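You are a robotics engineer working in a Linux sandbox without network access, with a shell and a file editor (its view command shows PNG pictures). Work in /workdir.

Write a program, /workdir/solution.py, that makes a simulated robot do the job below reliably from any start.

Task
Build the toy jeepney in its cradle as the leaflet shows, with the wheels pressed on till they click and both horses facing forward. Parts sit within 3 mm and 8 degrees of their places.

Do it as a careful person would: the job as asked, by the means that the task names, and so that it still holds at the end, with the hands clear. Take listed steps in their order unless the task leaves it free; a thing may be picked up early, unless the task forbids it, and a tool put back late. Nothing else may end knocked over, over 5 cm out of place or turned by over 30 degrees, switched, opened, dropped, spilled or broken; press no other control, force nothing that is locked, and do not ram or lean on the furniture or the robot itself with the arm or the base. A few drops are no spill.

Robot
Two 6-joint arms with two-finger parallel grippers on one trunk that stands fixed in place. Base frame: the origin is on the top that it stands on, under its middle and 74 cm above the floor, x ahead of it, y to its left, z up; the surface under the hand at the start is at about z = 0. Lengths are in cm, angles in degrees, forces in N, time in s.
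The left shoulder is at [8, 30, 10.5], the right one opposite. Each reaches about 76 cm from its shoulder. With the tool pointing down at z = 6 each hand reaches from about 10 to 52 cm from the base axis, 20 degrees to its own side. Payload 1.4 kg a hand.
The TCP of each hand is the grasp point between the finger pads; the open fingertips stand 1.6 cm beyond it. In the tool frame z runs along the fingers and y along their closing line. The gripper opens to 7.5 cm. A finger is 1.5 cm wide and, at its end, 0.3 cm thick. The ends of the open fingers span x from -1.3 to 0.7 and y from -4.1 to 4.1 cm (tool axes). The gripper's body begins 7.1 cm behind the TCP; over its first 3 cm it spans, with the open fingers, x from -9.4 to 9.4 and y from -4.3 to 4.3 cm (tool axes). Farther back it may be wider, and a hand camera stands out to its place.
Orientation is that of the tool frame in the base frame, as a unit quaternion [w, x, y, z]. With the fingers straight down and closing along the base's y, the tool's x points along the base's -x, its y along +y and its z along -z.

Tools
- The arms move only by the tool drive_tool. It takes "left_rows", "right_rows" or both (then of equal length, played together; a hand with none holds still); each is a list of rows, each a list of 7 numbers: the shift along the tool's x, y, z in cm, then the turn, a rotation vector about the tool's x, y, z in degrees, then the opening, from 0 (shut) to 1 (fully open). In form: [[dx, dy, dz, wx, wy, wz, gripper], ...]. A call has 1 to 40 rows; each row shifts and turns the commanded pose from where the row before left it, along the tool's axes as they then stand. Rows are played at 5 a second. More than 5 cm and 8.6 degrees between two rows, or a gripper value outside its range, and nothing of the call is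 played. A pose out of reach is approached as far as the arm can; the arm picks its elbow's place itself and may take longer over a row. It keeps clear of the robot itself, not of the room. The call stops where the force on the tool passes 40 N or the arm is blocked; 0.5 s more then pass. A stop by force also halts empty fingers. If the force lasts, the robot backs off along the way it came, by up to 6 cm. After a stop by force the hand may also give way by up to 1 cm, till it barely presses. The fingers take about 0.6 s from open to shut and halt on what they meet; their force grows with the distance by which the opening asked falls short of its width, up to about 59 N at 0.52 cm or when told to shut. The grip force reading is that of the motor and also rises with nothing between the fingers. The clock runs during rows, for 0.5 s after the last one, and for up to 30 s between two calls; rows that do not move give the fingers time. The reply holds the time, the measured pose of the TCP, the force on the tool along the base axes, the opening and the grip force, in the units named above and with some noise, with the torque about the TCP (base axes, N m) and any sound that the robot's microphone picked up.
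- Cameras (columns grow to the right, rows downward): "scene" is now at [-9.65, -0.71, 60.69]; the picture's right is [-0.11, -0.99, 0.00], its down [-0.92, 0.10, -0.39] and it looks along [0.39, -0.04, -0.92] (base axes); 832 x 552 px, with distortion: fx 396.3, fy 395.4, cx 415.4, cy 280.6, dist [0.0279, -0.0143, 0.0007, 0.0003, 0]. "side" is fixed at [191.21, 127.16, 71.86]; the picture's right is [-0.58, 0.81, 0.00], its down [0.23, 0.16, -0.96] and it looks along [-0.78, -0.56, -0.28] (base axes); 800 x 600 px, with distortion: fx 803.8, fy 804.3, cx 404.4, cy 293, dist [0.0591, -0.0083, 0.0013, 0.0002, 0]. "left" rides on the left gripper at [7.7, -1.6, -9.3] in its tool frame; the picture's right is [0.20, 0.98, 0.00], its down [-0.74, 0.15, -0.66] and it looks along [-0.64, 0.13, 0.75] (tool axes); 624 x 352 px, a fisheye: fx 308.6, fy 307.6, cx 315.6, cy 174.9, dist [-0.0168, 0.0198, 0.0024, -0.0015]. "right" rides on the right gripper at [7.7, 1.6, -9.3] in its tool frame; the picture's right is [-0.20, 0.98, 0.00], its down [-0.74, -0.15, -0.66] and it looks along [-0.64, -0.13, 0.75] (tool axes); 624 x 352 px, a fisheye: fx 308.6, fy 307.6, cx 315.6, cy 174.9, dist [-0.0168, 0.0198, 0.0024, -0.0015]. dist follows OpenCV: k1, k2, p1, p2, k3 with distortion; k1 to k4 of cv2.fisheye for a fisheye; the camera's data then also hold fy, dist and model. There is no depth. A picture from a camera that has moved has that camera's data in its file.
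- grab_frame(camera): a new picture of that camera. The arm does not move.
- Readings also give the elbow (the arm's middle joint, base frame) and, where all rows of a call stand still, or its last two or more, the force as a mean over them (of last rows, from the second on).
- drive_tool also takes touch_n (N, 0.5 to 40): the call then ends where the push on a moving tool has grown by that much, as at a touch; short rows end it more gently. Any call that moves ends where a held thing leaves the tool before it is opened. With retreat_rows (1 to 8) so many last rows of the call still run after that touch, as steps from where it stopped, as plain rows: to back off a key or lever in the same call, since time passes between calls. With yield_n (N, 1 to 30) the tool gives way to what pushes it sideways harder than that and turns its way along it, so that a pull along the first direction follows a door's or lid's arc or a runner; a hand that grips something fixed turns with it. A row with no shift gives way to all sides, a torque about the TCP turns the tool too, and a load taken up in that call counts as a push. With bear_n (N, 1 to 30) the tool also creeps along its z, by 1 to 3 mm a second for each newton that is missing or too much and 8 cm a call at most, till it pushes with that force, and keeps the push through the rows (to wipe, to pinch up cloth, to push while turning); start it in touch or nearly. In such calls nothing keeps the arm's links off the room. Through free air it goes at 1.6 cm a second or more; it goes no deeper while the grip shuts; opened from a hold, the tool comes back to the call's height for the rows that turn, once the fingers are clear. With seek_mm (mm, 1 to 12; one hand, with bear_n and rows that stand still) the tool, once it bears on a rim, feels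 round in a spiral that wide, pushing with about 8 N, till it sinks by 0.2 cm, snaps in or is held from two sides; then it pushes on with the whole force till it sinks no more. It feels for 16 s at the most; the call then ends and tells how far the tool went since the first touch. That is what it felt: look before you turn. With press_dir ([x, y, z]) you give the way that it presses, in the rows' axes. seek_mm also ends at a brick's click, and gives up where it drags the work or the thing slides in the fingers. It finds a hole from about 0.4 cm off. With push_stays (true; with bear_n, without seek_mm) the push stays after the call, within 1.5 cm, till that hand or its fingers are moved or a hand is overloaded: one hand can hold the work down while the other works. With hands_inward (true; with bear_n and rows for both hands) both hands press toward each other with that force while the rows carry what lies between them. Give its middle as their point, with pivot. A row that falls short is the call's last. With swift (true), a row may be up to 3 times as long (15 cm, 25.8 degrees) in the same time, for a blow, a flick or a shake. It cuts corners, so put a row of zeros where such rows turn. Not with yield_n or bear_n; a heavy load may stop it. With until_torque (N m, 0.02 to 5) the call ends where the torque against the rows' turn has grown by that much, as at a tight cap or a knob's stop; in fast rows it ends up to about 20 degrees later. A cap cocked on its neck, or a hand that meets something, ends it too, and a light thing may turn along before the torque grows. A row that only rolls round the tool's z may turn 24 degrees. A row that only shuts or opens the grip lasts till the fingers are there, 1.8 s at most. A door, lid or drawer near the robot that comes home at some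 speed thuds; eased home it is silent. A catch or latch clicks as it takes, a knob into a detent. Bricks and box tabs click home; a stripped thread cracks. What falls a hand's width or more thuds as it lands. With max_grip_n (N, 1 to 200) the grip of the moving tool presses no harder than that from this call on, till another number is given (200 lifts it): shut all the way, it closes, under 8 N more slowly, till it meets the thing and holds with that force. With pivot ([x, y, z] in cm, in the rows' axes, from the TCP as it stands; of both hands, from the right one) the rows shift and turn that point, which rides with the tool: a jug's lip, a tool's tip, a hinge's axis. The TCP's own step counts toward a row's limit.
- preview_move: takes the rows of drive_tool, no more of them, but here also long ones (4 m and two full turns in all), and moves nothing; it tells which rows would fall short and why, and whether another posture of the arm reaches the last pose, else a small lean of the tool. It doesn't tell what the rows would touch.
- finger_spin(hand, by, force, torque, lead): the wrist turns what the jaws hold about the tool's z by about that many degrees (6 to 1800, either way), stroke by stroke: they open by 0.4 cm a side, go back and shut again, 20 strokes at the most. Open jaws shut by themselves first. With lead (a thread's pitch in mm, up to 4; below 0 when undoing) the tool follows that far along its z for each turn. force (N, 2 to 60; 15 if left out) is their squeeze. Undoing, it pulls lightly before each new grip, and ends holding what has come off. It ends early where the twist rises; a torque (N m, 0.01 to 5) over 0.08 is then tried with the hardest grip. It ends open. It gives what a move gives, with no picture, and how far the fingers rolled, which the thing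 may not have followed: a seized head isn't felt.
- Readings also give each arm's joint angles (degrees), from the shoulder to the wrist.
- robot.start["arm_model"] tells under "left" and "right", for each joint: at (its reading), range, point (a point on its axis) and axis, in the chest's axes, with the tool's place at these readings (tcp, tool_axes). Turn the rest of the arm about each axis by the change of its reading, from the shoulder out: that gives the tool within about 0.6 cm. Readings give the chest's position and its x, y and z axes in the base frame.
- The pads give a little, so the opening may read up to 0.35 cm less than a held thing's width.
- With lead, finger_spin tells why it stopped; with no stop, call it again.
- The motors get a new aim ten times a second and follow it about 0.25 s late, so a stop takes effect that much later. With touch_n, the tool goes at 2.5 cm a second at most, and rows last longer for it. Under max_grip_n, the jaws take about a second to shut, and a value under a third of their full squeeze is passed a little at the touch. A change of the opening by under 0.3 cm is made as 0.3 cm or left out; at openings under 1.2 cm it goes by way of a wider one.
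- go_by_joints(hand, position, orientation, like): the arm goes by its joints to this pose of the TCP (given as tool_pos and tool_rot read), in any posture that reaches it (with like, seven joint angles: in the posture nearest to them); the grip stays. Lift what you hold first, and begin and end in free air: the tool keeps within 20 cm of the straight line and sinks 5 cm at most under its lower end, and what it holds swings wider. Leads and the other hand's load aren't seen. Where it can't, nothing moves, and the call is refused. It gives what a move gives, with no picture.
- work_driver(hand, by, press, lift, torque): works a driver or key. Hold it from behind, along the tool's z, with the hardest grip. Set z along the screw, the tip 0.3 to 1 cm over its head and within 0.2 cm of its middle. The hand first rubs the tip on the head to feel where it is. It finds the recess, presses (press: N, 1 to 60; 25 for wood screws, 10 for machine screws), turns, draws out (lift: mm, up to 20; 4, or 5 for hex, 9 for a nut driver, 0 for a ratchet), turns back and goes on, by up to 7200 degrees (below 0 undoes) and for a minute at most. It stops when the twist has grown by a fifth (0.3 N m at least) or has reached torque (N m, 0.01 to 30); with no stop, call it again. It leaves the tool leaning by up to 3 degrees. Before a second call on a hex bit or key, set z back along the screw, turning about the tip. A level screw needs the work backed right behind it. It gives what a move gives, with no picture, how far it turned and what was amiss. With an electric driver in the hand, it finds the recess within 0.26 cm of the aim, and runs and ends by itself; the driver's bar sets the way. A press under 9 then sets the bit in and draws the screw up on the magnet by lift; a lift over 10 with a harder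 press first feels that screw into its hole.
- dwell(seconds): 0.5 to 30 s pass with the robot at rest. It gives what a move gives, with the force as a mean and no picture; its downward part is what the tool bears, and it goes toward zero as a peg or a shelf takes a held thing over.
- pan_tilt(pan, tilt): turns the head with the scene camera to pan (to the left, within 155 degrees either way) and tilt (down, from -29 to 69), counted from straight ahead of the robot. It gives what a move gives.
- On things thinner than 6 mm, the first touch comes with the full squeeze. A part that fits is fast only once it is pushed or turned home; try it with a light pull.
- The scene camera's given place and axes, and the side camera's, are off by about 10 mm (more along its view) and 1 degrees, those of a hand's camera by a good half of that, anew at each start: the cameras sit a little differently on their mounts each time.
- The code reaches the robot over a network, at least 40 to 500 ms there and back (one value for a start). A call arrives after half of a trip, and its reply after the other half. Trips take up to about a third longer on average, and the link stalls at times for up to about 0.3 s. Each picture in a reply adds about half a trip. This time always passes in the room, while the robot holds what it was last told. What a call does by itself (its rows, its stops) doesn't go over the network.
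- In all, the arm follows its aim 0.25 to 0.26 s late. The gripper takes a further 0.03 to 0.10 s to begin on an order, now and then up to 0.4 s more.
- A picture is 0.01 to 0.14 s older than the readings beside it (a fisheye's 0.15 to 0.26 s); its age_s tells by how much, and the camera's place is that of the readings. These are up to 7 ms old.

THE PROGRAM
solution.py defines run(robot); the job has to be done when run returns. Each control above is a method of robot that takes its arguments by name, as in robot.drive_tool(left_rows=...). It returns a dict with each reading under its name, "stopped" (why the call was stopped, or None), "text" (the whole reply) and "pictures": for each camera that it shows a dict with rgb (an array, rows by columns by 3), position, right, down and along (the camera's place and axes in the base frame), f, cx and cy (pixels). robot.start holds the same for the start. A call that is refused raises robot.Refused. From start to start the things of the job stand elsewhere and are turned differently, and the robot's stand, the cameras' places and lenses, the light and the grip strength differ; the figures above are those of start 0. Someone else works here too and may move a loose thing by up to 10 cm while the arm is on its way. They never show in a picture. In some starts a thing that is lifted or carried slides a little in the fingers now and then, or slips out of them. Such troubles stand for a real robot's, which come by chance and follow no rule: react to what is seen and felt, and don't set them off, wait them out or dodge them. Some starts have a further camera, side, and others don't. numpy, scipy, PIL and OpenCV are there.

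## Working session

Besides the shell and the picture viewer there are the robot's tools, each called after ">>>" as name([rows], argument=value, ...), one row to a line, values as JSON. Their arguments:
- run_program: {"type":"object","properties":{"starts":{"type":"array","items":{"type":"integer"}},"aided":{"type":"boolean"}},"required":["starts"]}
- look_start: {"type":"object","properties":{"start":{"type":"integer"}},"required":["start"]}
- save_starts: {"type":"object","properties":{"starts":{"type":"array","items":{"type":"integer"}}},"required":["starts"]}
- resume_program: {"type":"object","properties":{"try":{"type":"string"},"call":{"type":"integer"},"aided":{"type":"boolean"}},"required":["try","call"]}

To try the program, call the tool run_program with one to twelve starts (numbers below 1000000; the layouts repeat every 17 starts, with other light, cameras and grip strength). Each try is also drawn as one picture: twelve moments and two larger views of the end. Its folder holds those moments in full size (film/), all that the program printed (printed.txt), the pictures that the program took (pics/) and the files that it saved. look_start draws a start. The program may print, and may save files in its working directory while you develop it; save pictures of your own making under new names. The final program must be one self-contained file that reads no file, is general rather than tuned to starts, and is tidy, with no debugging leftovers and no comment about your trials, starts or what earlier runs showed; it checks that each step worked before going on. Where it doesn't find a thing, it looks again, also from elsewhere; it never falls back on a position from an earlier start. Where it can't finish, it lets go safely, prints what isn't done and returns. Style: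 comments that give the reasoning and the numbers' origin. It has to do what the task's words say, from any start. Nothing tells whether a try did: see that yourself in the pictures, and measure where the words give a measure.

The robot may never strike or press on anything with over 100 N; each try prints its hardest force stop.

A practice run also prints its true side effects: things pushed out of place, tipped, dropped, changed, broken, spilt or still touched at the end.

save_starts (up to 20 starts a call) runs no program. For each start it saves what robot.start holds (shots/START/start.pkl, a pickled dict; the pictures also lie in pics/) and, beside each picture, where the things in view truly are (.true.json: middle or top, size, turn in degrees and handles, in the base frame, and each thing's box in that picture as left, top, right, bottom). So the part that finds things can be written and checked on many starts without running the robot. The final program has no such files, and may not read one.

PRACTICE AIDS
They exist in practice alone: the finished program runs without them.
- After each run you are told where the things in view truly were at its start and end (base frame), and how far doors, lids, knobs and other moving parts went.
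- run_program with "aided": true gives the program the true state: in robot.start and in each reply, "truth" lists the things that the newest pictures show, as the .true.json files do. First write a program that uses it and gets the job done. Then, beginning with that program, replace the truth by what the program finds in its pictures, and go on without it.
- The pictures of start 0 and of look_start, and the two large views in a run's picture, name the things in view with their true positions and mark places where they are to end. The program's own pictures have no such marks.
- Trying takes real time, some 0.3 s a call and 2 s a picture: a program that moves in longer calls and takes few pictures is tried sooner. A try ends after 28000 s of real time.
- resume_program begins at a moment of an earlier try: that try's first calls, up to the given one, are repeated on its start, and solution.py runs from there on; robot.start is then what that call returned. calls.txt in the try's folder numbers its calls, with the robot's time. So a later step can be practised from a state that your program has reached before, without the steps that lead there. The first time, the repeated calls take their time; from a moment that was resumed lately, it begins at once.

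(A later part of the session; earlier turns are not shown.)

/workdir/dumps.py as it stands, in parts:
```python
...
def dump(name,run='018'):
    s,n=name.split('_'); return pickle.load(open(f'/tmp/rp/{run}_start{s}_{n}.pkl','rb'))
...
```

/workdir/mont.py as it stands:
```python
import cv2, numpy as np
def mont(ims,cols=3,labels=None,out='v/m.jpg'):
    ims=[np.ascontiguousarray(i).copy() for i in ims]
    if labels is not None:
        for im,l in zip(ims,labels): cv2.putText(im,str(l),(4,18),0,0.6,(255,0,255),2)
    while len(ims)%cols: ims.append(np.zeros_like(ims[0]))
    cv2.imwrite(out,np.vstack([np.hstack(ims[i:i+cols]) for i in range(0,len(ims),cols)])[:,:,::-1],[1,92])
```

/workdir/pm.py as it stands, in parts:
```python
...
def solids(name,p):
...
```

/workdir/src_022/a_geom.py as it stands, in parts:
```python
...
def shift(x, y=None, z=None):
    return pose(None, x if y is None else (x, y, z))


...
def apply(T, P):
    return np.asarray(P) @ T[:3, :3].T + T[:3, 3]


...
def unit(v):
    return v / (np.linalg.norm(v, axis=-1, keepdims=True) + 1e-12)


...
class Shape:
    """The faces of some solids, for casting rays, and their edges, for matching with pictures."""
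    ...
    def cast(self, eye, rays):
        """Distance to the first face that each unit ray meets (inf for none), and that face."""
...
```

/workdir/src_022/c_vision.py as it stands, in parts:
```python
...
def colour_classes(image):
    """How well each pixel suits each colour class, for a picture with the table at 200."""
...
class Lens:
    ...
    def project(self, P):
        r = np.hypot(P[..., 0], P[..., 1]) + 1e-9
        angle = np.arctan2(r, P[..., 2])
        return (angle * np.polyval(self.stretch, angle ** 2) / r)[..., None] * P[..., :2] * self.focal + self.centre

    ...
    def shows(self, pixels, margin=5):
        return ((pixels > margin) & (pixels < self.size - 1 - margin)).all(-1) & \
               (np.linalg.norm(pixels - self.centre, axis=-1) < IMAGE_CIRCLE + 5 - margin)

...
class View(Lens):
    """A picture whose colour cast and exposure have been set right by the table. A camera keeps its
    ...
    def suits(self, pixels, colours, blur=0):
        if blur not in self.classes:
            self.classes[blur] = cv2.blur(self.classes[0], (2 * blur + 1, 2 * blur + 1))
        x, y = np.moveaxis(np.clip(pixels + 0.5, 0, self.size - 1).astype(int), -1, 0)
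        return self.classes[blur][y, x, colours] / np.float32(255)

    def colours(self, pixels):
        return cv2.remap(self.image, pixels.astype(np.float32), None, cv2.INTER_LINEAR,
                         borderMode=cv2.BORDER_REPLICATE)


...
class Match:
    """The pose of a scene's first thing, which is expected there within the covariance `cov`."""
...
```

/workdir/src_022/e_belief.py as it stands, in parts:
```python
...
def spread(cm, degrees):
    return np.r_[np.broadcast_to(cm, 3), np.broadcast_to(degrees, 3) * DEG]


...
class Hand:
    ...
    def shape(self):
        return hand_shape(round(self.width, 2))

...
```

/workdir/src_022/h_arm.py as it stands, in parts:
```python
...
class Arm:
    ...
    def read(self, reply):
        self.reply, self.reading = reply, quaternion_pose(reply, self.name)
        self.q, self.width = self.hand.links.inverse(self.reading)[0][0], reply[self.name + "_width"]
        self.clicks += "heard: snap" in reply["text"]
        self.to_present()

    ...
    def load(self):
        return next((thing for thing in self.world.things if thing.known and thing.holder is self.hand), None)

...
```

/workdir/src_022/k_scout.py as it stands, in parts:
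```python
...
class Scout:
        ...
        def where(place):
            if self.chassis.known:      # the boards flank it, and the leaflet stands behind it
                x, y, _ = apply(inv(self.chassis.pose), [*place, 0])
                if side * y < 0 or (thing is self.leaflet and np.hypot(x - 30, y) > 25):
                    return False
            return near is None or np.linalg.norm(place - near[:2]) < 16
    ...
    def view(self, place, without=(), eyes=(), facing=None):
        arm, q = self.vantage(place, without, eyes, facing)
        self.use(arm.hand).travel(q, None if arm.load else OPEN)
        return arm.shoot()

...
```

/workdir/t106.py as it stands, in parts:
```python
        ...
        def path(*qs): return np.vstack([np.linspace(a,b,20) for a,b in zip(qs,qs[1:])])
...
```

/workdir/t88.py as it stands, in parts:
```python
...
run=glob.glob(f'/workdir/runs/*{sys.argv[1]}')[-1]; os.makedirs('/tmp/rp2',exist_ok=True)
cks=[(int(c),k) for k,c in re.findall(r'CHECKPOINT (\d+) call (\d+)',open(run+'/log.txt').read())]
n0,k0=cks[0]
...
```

View /workdir/v/m.jpg

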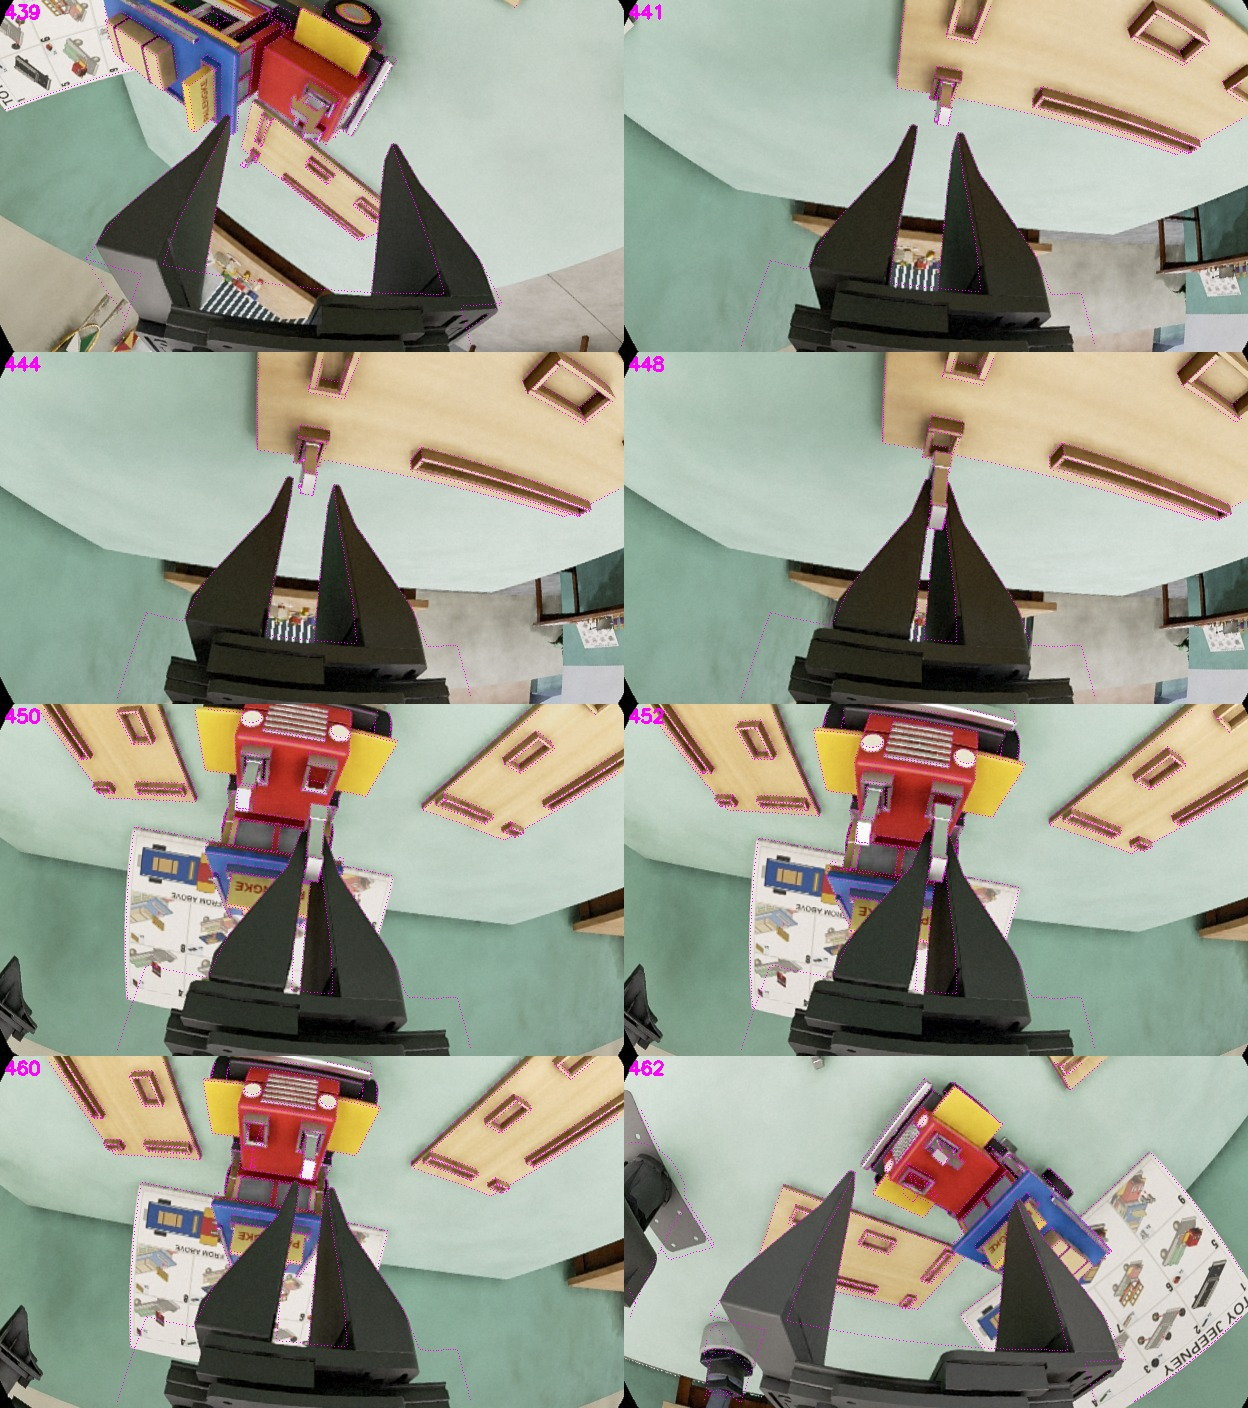

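```bash
cd /workdir && cat src/m_seat.py src/h_arm.py
```

```text
# ----------------------------------------------------------------------------------------------
# Bringing a held part into its seat. The play there is 1.5 mm, and friction leaves the arm about
# as far from where it is sent. So the part pecks at the seat, and each miss improves the next aim.
# ----------------------------------------------------------------------------------------------
def likeliest_hole(misses, sight, across, play):
    """The offset to try next, given those at which the part has met the rim; `across` projects onto
    the ways in which it can miss. Pictures err by 1 mm, and by 1.5 mm more along the line of sight."""
    errors = np.random.default_rng(0).standard_t(4, (250, 4))
    spots = (0.1 * errors[:, :3] + 0.15 * errors[:, 3:] * sight) @ across
    spots = np.vstack([sign * spots[np.linalg.norm(spots, axis=1) < 0.5] for sign in SIDES])
    chance = np.prod(1 - 0.9 * ramp(cdist(spots, misses @ across), 1.3 * play, 0.7 * play), axis=1)
    return spots[(ramp(cdist(spots, spots), 1.6 * play, 0.4 * play) @ chance).argmax()]


# How high the rim or the pegs stand over a seat, if not the 0.72 cm of most slots.
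SEAT_DEPTH = {"roof": 0.55, "sign": 0.6, "bench": 0.82, "bonnet": 0.82}


class Seating:
    def __init__(self, arm, seat):
        self.arm, self.seat, self.part, self.way = arm, seat, arm.load, unit(way_out_of(seat))
        self.on_axle = abs(self.way @ UP) < 0.5
        self.depth, self.play = (1.05, 0.19) if self.on_axle else (SEAT_DEPTH.get(self.part.kind, 0.72), 0.15)
        self.above = max(self.depth + 0.35, 1.1)
        self.aside, self.misses, self.lead, self.hovers = np.zeros(3), [], None, False
        # The camera sees a panel edge-on and can't tell well where its ends are. So it goes in toe
        # first, slides up to the slot's end and then lowers its heel, as one does by hand.
        on_chassis = seat.holder is not None and seat.holder.kind == "chassis"
        self.toe_first = on_chassis and self.part.kind == "panel"
        self.toe = toe = np.array([7.46 * np.sign(self.part.local[0, 0]) * self.toe_first, 0, 0])
        self.heel_up = shift(toe - 0.5 * unit(toe)) @ pose(rot(3 * DEG * np.cross(UP, unit(toe)))) @ shift(-toe)
        # Such a panel can't miss lengthwise, and nor can the roof.
        lengthwise = seat_pose(seat)[:3, 0] * (on_chassis and self.part.kind in ("panel", "roof"))
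        self.across = np.eye(3) - np.outer(self.way, self.way) - np.outer(lengthwise, lengthwise)

    def aim(self, gap, stance=None):
        """The tool's pose with the part `gap` cm short of its seat."""
        stance = self.heel_up if stance is None else stance
        return shift(gap * self.way + self.aside) @ seat_pose(self.seat) @ stance @ inv(self.part.local)

    def offset(self, q):
        """From the seat to the part, with the arm in this posture."""
        return apply(self.arm.hand.pose_at(q) @ self.part.local, self.toe) - apply(seat_pose(self.seat), self.toe)

    @property
    def short(self):
        return self.offset(self.arm.q) @ self.way

    def lower(self, to, stance=None):
        """Goes down in short steps, so as not to press hard on a rim. Gives how short it ends."""
        arm = self.arm
        for _ in range(6):
            before, step = self.short, min(self.short - to, 0.33)
            if step < 0.12 or self.way @ arm.force > 12:
                break
            arm.glide(self.aim(before - step, stance), 0.2)
            trace("seated", self, arm, self.seat)
            if before - self.short < step / 3:
                break
        return self.short

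    def lifted(self):
        """Commands that draw the part straight out and bring it over the present aim."""
        out = shift((self.above - self.short) * self.way) @ self.arm.hand.pose
        return [self.arm.command_for(T, self.lead) for T in (out, self.aim(self.above))]

    def hover(self):
        """Brings the part to rest over the present aim, and notes the arm's lead in free air."""
        self.arm.settle(self.aim(self.above - 0.05), 0.11)
        self.lead, self.hovers = self.arm.lead, True
        trace("hover", self, self.arm, self.seat)

    def peck(self):
        """One try; True if the part has gone home. Half of the arm's error at the rim is taken to
        come back the next time: the rest is chance."""
        arm, rise, self.hovers = self.arm, [self.arm.command] if self.hovers else self.lifted(), False
        arm.play(rise + between_poses(rise[-1], arm.command_for(self.aim(self.depth - 0.45), self.lead), 0.17, 1))
        trace("peck", self, arm, self.seat)
        met, error, way = arm.q, arm.lead - self.lead, self.way @ arm.reading[:3, :3]
        seems_in = not self.on_axle and self.short < self.depth - 0.1
        if self.press() if self.on_axle else seems_in and self.go_home():
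            return True
        self.misses.append(met)
        self.lead += 0.5 * (error - np.r_[way * (error[:3] @ way), 0, 0, 0])
        sight = unit(seat_pose(self.seat)[:3, 3] - arm.hand.camera.pose[:3, 3])
        self.aside = likeliest_hole(np.array([self.offset(q) for q in self.misses]), sight, self.across, self.play)
        if seems_in:        # where the tool was held up, the robot may have taken back its command
            arm.play(self.lifted())
            self.hover()
        return False

    def go_home(self):
        """Lowers the part to the bottom; False if it is held up, or has slid off the rim."""
        arm = self.arm
        if self.toe_first:
            if self.lower(0.2) > 0.47:
                return False
            slide = arm.line_to(shift(seat_pose(self.seat)[:3, :3] @ unit(self.toe) * 0.8) @ arm.hand.pose, 0.25)
            arm.play(slide + arm.line_to(self.aim(0.25, shift(0.3 * unit(self.toe))), 0.2, slide[-1]))
            trace("seated", self, arm, self.seat)
        # Where the part has met the rim, that tells its height better than the pictures do.
        rim = max((self.offset(q) @ self.way for q in self.misses), default=0)
        # Bonnet and roof lie loose, so what stands on them is not pressed down.
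        bottom = 0.08 if self.seat.holder.kind in ("bonnet", "roof") else -0.05
        if self.lower(bottom, np.eye(4)) > np.clip(max(rim - 0.45, self.depth - 0.42), 0.22, 0.45):
            return False
        astray = self.part.pose[:3, 3] - seat_pose(self.seat)[:3, 3] - self.aside
        if np.linalg.norm(astray @ self.across) > 0.5:
            return False
        if not self.toe_first:
            self.centre(self.aim(self.short + 0.1))
            trace("seated", self, arm, self.seat)
        return True

    def centre(self, T):
        """On its way down, friction leads the arm up to 2 mm aside. That is made up before letting go:
        nothing stops the roof lengthwise, and the play of parts that sit on other parts adds up."""
        middle = apply(self.part.local, self.part.shape.centre)
        for _ in range(5 if self.part.kind == "roof" else 2):
            if np.linalg.norm((apply(T, middle) - apply(self.arm.hand.pose, middle))[:2]) > 0.07:
                self.arm.glide(T, 0.2)

    def press(self):
        """Pushes a wheel along its axle, harder and harder, until it is heard to click. Grip and cradle
        give 0.3 mm a newton or more; a wheel that stays shorter than that has missed the axle's tip,
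        and a harder push would only tilt the chassis."""
        arm, unloaded, clicks = self.arm, self.arm.reading, self.arm.clicks
        for newtons, within in ((10, 0.25), (16, 0.15), (22, 0), (28, -0.15), (34, 0)):
            stopped = arm.lean(newtons, -self.way, unloaded)
            trace("press", newtons, self.short, untwist(inv(unloaded) @ arm.reading) / spread(1, 1))
            if stopped or arm.clicks > clicks or not -1.2 < self.short < within:
                break
        arm.relax()
        return arm.clicks > clicks


# ----------------------------------------------------------------------------------------------
# Driving an arm.
# ----------------------------------------------------------------------------------------------
STAND_OFF = 4.5     # cm along the fingers from which a grip is begun, and to which the hand leaves


class Setback(Exception):
    """A step did not work out; the caller looks again and makes a new plan."""


class Impasse(Setback):
    """There is no plan to be made."""


class Misfit(Setback):
    """A part does not go into its seat."""


class Defeat(Exception):
    """A step has been tried often enough; the work ends."""


def between_poses(A, B, cm, degrees):
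    """Poses from A (left out) to B in a straight line, in steps no greater than these."""
    step = untwist(inv(A) @ B)
    count = int(max(np.linalg.norm(step[:3]) / cm, np.linalg.norm(step[3:]) / (degrees * DEG))) + 1
    return [A @ twist(step * (k + 1) / count) for k in range(count)]


class Arm:
    """Rows move the commanded pose, which is not read back: it is reckoned here."""
    GIVE = np.array([0.2, 0.2, 0.2, 3.0, 3.0, 3.0]) * DEG / 100     # how the joints yield, per N cm

    def __init__(self, robot, world, hand):
        self.robot, self.world, self.hand, self.name = robot, world, hand, hand.name
        self.clicks = 0
        self.read(robot.start)
        self.command, self.in_the_open, self.opening, self.held_width = self.reading, self.reading, OPEN, 0

    def read(self, reply):
        self.reply, self.reading = reply, quaternion_pose(reply, self.name)
        self.q, self.width = self.hand.links.inverse(self.reading)[0][0], reply[self.name + "_width"]
        self.clicks += "heard: snap" in reply["text"]
        self.to_present()

    def to_present(self):
        self.hand.stand_at(self.q, self.width)

    @property
    def load(self):
        return next((thing for thing in self.world.things if thing.known and thing.holder is self.hand), None)

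    @property
    def force(self):
        return np.array(self.reply[self.name + "_ft_force"])

    @property
    def lead(self):
        """The step from the reading to the command; it makes up for the joints' sag and friction."""
        return untwist(inv(self.reading) @ self.command)

    def in_free_air(self):
        """Here the lead is small. If it seems great, a stop has put the reckoning off."""
        if np.linalg.norm(self.lead / spread(1.5, 3)) > 1:
            self.command = self.reading

    def play(self, poses):
        """One row for each pose (of the readings), and a row at rest. True if it was cut short."""
        path = [self.command]
        for T in [*poses, None]:
            path += between_poses(path[-1], path[-1] if T is None else T, 4.95, 8.5)
        steps = [untwist(inv(A) @ B) for A, B in zip(path, path[1:])]
        rows = [[*map(float, np.r_[step[:3], step[3:] / DEG]), float(self.opening / OPEN)] for step in steps]
        for k in range(0, len(rows), 40):
            try:
                self.read(self.robot.drive_tool(**{self.name + "_rows": rows[k:k + 40]}))
            except self.robot.Refused as refusal:
                raise Setback(f"a move was refused ({refusal})") from refusal
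            stopped = self.reply["stopped"] or "out of reach" in self.reply["text"]
            self.command = self.reading if stopped else path[min(k + 40, len(rows))]
            trace("play", self, rows[k:k + 40], {})
            if self.load and self.width < self.held_width / 2:
                self.load.fall()
                raise Setback("a part slipped out of the fingers")
            if stopped:
                return True
        return False

    def open_to(self, width):
        self.opening = min(width, OPEN)
        self.play([self.command])

    def command_for(self, T, lead):
        q, room = self.hand.posture(T)
        if room < -2 * DEG:
            raise Setback("out of reach")
        return self.hand.links.forward(q)[0][0] @ twist(lead)

    def line_to(self, T, pace, start=None):
        """Commands that lead straight to a true pose at `pace` cm a row, keeping the present lead."""
        return between_poses(self.command if start is None else start, self.command_for(T, self.lead), pace, 4 * pace)

    def glide(self, T, pace=1.0):
        return self.play(self.line_to(T, pace))

    def stood_off(self, T):
        """The pose drawn back along the fingers, as far as the joints allow."""
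        poses = [T @ shift(0, 0, -share * STAND_OFF) for share in (1, 0.75, 0.5)]
        return next((X for X in poses if self.hand.posture(X)[1] > 0.5 * DEG), poses[-1])

    def let_go(self, width):
        """Opens and draws back. A row that only opens lasts till the fingers are open."""
        self.opening = min(width, OPEN)
        self.play([self.command, *self.line_to(self.stood_off(self.hand.pose), 0.8)])

    def miss(self, T):
        """How far (cm) the fingers are from a true pose; a turn counts at 5 cm of lever."""
        step = untwist(inv(self.hand.pose) @ T)
        return np.linalg.norm(step[:3]) + 5 * np.linalg.norm(step[3:])

    def settle(self, T, within=0.08):
        """Friction leaves the arm a few millimetres short; a second or third go makes that up. If it
        stays much shorter, it has met something, and goes back to where its last travel ended."""
        for _ in range(3):
            before = self.miss(T)
            if before > within and (self.glide(T) or self.miss(T) > max(0.8, 0.6 * before)):
                self.play(between_poses(self.command, self.in_the_open, 1, 4))
                raise Setback("something is in the way")

    def leading(self, command, force, step=np.zeros(6)):
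        """The command, changed so that the pads push harder by `force` (N, base axes) and the tool
        makes a small `step`. The wrist yields by some 10 degrees under 25 N: it has to lead by that."""
        links, force = self.hand.links, self.reading[:3, :3].T @ force
        by_joint = links.jacobian(self.q)
        lead = np.linalg.solve(by_joint, step) + self.GIVE * (by_joint.T @ np.r_[force, np.cross(PAD, force)])
        return links.forward(links.inverse(command)[0][0] + lead)[0][0]

    def lean(self, newtons, way, unloaded):
        """Pushes with this force along `way`, and brings the tool back to the line and the attitude
        of the reading `unloaded`. One call gets most of the way there."""
        gone = (apply(self.reading, PAD) - apply(unloaded, PAD)) @ way
        more = (newtons + way @ self.force) * way
        goal = self.leading(self.command, more, untwist(inv(self.reading) @ shift(gone * way) @ unloaded))
        return self.play(between_poses(self.command, goal, 0.7, 2.5))

    def relax(self):
        """Takes the command's lead back, so that the tool no longer pushes."""
        self.play(between_poses(self.command, self.reading, 1.6, 5))

    def travel(self, goal, opening=None):
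        """Goes to a posture by a free way, the slower the nearer it passes things. Until its camera
        has seen the work, an arm may be 1.5 cm off; so the way is to be wider than that if it can."""
        space = Space(self.world, self.hand, max(self.width, opening or 0))
        found = space.route(self.q, goal, 2.5) or space.route(self.q, goal, 1.2) or space.route(self.q, goal, 0.4)
        if found is None:
            raise Setback("no free way")
        q, clear = found
        T = self.hand.links.forward(q)[0]
        lengths = np.linalg.norm(np.diff(T[:, :3, 3], axis=0), axis=1)
        angles = Rotation.from_matrix(T[:-1, :3, :3].transpose(0, 2, 1) @ T[1:, :3, :3]).magnitude()
        swings = np.abs(np.diff(q, axis=0)).max(1)      # a nearly straight elbow turns fast for a short way
        pace = np.clip(0.3 + 0.2 * np.minimum(clear[:-1], clear[1:]), 0.3, 1)
        rows = np.r_[0, np.cumsum(np.max([lengths / 4.6, angles / (7.8 * DEG), swings / (9 * DEG)], axis=0) / pace + 1e-6)]
        count = int(rows[-1]) + 1
        marks = rows[-1] / count * np.r_[1:count, count - 0.35, count]      # it eases out, so as to be still for a picture
        self.opening = self.opening if opening is None else min(opening, OPEN)
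        if self.play(self.hand.links.forward(np.stack([np.interp(marks, rows, joint) for joint in q.T], 1))[0]):
            raise Setback("the arm was stopped")
        self.in_free_air()
        self.in_the_open = self.command

    def shoot(self):
        self.in_free_air()
        reply = self.robot.grab_frame(camera=self.name)
        self.clicks += "heard: snap" in reply["text"]
        return Shot(self.hand, self.q, self.width, View(reply["pictures"][self.name], self.hand.tints))
```

```bash
cd /workdir && cat ov.py | head -30; sed -n 1,188p src/a_geom.py | grep -n -E "^(class|def) |^[A-Z_, ]+ =" ; grep -c "" /dev/null; for d in runs/019_* runs/020_* runs/022_*; do n=$(grep -c "heard: thud" $d/log.txt); [ $n -gt 0 ] && echo "$(basename $d): $(grep -E 'heard: thud|CHECKPOINT|SETBACK' $d/log.txt | awk '/CHECKPOINT/{ck=$2} /thud/{printf "%s(step %s) ", $1, ck}')"; done
```

```text
# overlays of looks: ov.py run n1 n2 ... [x=scale] [c=x,y,w,h] [raw] [cols=3]
from load import *
a=sys.argv[2:]; o=dict(x.split('=') for x in a if '=' in x); run=glob.glob(f'/workdir/runs/*{sys.argv[1]}')[-1]; ims=[]; ns=[x for x in a if x.isdigit()]
sc=float(o.get('x',1)); crop=eval(o['c']) if 'c' in o else None
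for n in ns:
    im,lens,scene=pickle.load(open(f'{run}/o{int(n):04d}.pkl','rb')); lens.image=im
    ims.append(draw(None,Shot(None,None,None,lens),sc,crop,float(o.get('g',.75)),[] if 'raw' in a else [(Shape(s),T) for s,T in scene]))
mont(ims,int(o.get('cols',3)),ns)
27:DEG = np.pi / 180
28:UP = np.array([0.0, 0.0, 1.0])
31:def rot(v):
35:def rotvec(R):
39:def pose(R=None, p=(0, 0, 0)):
40:    T = np.eye(4)
47:def shift(x, y=None, z=None):
51:def flat(x, y, yaw, z=0.0):
55:def inv(T):
59:def apply(T, P):
63:def twist(d):
68:def untwist(T):
72:def adjoint(T):
74:    R = T[:3, :3]
78:def yaw_of(T):
82:def unit(v):
89:TABLE, BLACK, CHROME, WOOD, RED, YELLOW, BLUE, GREEN, ANY, FINGER, PAPER, LIGHT, CREAM, DECAL, GLINT, BARE = range(16)
92:def prism(outline, axis, lo, hi, colour, far=None, smooth=False):
99:def box(x0, x1, y0, y1, z0, z1, colour):
103:def rod(centre, radius, axis, lo, hi, colour, far=None, sides=12):
110:def mirroring(floor, outside, top=CHROME):
115:def socket(x, y, half_x, half_y, wall, z0, z1, floor, top=CHROME, flush=0):
117:    X, Y = half_x + wall, half_y + wall
123:def moved(solids, T):
127:class Shape:
136:            N = unit(np.vstack([np.cross(b1 - a, b - a1), np.cross(a, a1).sum(0), np.cross(b, b1).sum(0)]))
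185:        P = np.vstack([np.linspace(a, b, n) for a, b, n in zip(self.a, self.b, counts)])
0
019_start166: 450(step 14) 
022_start199: 667(step 14) 
022_start200: 458(step 13) 
```

```bash
cd /workdir && export OMP_NUM_THREADS=1 OPENBLAS_NUM_THREADS=1; cat > hp0.py <<'EOF'
# dataset: views of the bonnet's sockets with / without a horse
from load import *
import re
def kind_of(solids):
    for k,s in SHAPES.items():
        if len(s.solids)==len(solids) and np.allclose(s.solids[0][0],solids[0][0]) if np.shape(s.solids[0][0])==np.shape(solids[0][0]) else False: return k
data=[]
for d in sorted(glob.glob('runs/019_*')+glob.glob('runs/020_*')+glob.glob('runs/022_*')):
    L=open(d+'/log.txt').read(); ck={int(a):int(b) for a,b in re.findall(r'CHECKPOINT (\d+) call (\d+)',L)}
    if 14 not in ck or d.endswith(('199','171')): continue
    for f in sorted(glob.glob(d+'/o*.pkl')):
        n=int(f[-8:-4])
        if n<ck[10]: continue
        im,lens,scene=pickle.load(open(f,'rb')); kinds=[kind_of(s) for s,T in scene]
        if 'bonnet' not in kinds: continue
        B=scene[kinds.index('bonnet')][1]
        for side in (-1,1):
            T=B@shift(-1.79,side*1.6,3.31); c=apply(T,SHAPES['horse'].centre)
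            if c[2]<3 or not lens.shows(lens.project(c[None]),20)[0] or np.linalg.norm(c)>36: continue
            hs=[i for i,k in enumerate(kinds) if k=='horse']; dist=[np.linalg.norm(scene[i][1][:3,3]-T[:3,3]) for i in hs]
            there=[i for i,x in zip(hs,dist) if x<0.5]
            if any(0.5<=x<3 for x in dist): continue
            present=bool(there)
            if side==-1 and ((d.endswith('200') and 458<=n<560) or (d.endswith('166') and 450<=n<560)):
                if n>(519 if d.endswith('200') else 516): continue
                present=False
            data.append((os.path.basename(d),n,side,present,T,[(k or s,X) for i,(k,(s,X)) in enumerate(zip(kinds,scene)) if i not in there],f))
pickle.dump(data,open('/tmp/hp.pkl','wb')); print(len(data),sum(x[3] for x in data))
EOF
time python hp0.py
cat > hp1.py <<'EOF'
from load import *
data=pickle.load(open('/tmp/hp.pkl','rb')); rng=np.random.default_rng(int(sys.argv[1])); tiles=[]
for want in (True,False):
    rows=[x for x in data if x[3]==want]
    for i in rng.choice(len(rows),48 if want else 24,replace=False):
        d,n,side,present,T,scene,f=rows[i]; im,lens,_=pickle.load(open(f,'rb')); c=apply(T,SHAPES['horse'].centre); p=lens.project(c[None])[0]; r=int(3.2*308/np.linalg.norm(c))
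        t=cv2.resize(cv2.getRectSubPix(im,(2*r,2*r),(float(p[0]),float(p[1]))),(104,104),interpolation=cv2.INTER_CUBIC); tiles.append(t)
cv2.imwrite('v/m.jpg',np.vstack([np.hstack(tiles[k:k+12]) for k in range(0,72,12)])[...,::-1])
EOF
python hp1.py 0
```

```text
2180 1008
real	0m6.127s
user	0m3.521s
sys	0m1.263s
```

View /workdir/v/m.jpg

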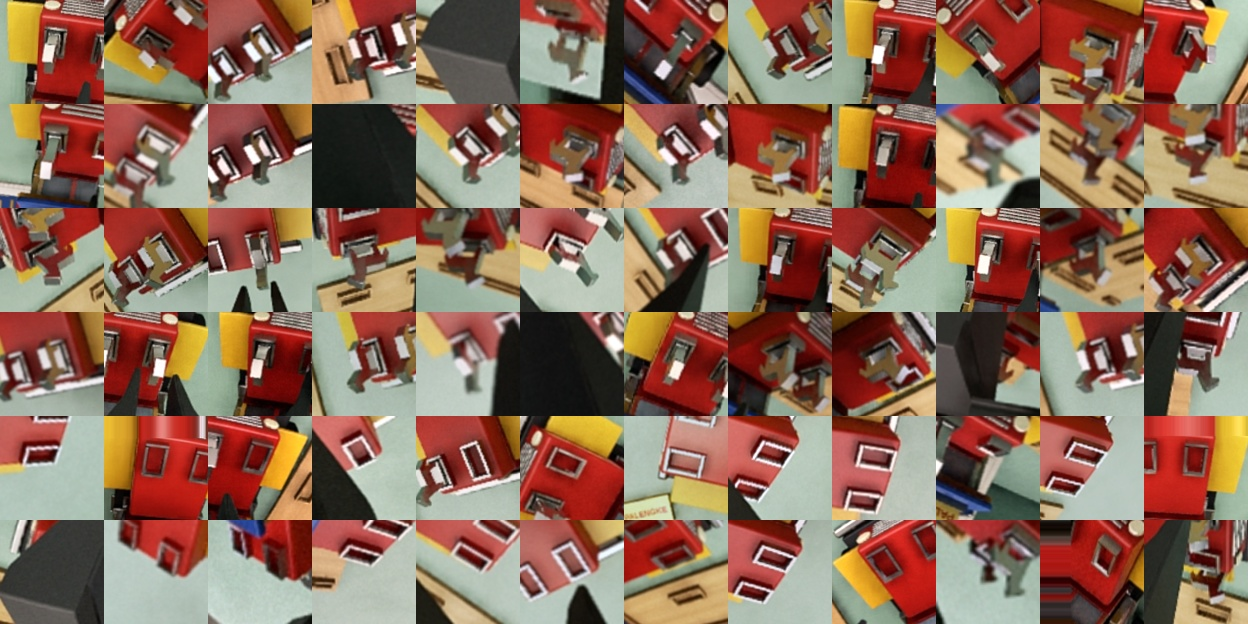

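```bash
cd /workdir && export OMP_NUM_THREADS=1 OPENBLAS_NUM_THREADS=1; cat > hp2.py <<'EOF'
from load import *
data=pickle.load(open('/tmp/hp.pkl','rb')); out=[]; last=None; H=SHAPES['horse']; cache={}
def sh(k):
    if isinstance(k,str): return SHAPES[k]
    key=(len(k),float(np.sum(k[0][0])))
    if key not in cache: cache[key]=Shape(k)
    return cache[key]
part=int(sys.argv[1])
for i,(d,n,side,present,T,scene,f) in enumerate(data):
    if int(d[-1])%2!=part: continue
    if f!=last:
        im,lens,_=pickle.load(open(f,'rb')); view=View.__new__(View); view.__dict__.update(lens.__dict__); view.image=im.astype(np.float32); view.classes={0:colour_classes(view.image)}; last=f
    S=[(H,T)]+[(sh(k),X) for k,X in scene]
    P=apply(T,H.centre+(H.hi.max(0)-H.centre)*np.random.default_rng(0).uniform(-0.9,0.9,(400,3))); P=P[view.shows(view.project(P))&(P[:,2]>1)]
    (_,who,own,_),behind=cast(S,unit(P)),cast(S[1:],unit(P))[2]; px=view.project(P)
    rival=view.suits(px,np.where(behind==TABLE,BARE,behind))
    m=Match(view,S,np.diag(spread((0.17,0.17,0.24),(3.5,3.5,1.5))**2))
    out.append((i,present,who==0,behind,rival,view.colours(px[None])[0],m.score,m.length,getattr(m,'surprise',9),np.linalg.norm(T[:3,3])))
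pickle.dump(out,open(f'/tmp/hp_{part}.pkl','wb'))
EOF
(python hp2.py 0 & python hp2.py 1; wait); cat > hp3.py <<'EOF'
from load import *
out=sum((pickle.load(open(f'/tmp/hp_{k}.pkl','rb')) for k in (0,1)),[]); data=pickle.load(open('/tmp/hp.pkl','rb'))
pr=np.array([o[1] for o in out]); sc=np.array([o[6] for o in out]); ln=np.array([o[7] for o in out])
q=(1,5,25,50,75,95,99)
print('score present',np.percentile(sc[pr&(ln>0)],q).round(2),(sc[pr&(ln>0)]>.35).mean(),'absent',np.percentile(sc[~pr&(ln>0)],q).round(2),(sc[~pr&(ln>0)]>.35).mean())
for name,cl in (('red',[RED]),('table',[TABLE]),('wood',[WOOD]),('red+table',[RED,TABLE]),('all',[RED,TABLE,WOOD,YELLOW,BLUE])):
    use=[o[2]&np.isin(o[3],cl) for o in out]; n=np.array([u.sum() for u in use]); s=np.array([np.mean(o[4][u]>0.5) if u.any() else 0 for o,u in zip(out,use)]); ok=n>=40
    print(name,ok[pr].mean().round(2),'present',np.percentile(s[pr&ok],q).round(2),'absent',np.percentile(s[~pr&ok],q).round(2))
EOF
python hp3.py
```

```text
score present [0.14 0.27 0.45 0.5  0.56 0.66 0.72] 0.9134295227524972 absent [0.06 0.09 0.15 0.21 0.27 0.36 0.45] 0.06444906444906445
red 0.9 present [0.   0.01 0.04 0.09 0.21 0.47 0.61] absent [0.03 0.41 0.72 0.82 0.88 0.94 0.97]
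table 0.28 present [0.   0.   0.01 0.05 0.09 0.27 0.97] absent [0.04 0.39 0.86 0.93 0.97 1.   1.  ]
wood 0.12 present [0.   0.01 0.09 0.15 0.2  0.47 0.91] absent [0.07 0.26 0.69 0.92 0.97 1.   1.  ]
red+table 0.92 present [0.   0.01 0.04 0.09 0.18 0.44 0.71] absent [0.04 0.36 0.78 0.86 0.9  0.95 0.98]
all 0.94 present [0.   0.01 0.05 0.09 0.17 0.4  0.73] absent [0.04 0.36 0.79 0.86 0.9  0.94 0.98]
```

```bash
cd /workdir && export OMP_NUM_THREADS=1 OPENBLAS_NUM_THREADS=1; cat >> hp3.py <<'EOF'
print('present >0.55',(s[pr&ok]>.55).mean(),'>0.6',(s[pr&ok]>.6).mean(),'absent <0.55',(s[~pr&ok]<.55).mean())
tiles=[]; rng=np.random.default_rng(0)
for sel in (np.flatnonzero(pr&ok&(s>.5)),np.flatnonzero(~pr&ok&(s<.6))):
    print(len(sel))
    for j in list(rng.permutation(sel)[:36])+[None]*max(0,36-len(sel)):
        if j is None: tiles.append(np.zeros((104,104,3),np.uint8)); continue
        d,n_,side,present,T,scene,f=data[out[j][0]]; im,lens,_=pickle.load(open(f,'rb')); c=apply(T,SHAPES['horse'].centre); p=lens.project(c[None])[0]; r=int(3.2*308/np.linalg.norm(c))
        t=cv2.resize(cv2.getRectSubPix(im,(2*r,2*r),(float(p[0]),float(p[1]))),(104,104),interpolation=cv2.INTER_CUBIC)
        cv2.putText(t,f'{d[-3:]}:{n_} {s[j]:.2f}',(1,10),0,.36,(0,0,255),1); cv2.circle(t,(52,52),2,(0,255,255),-1); tiles.append(t)
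cv2.imwrite('v/m.jpg',np.vstack([np.hstack(tiles[k:k+12]) for k in range(0,72,12)])[...,::-1])
EOF
python hp3.py | tail -3
```

```text
present >0.55 0.015806111696522657 >0.6 0.014752370916754479 absent <0.55 0.07973733583489681
18
97
```

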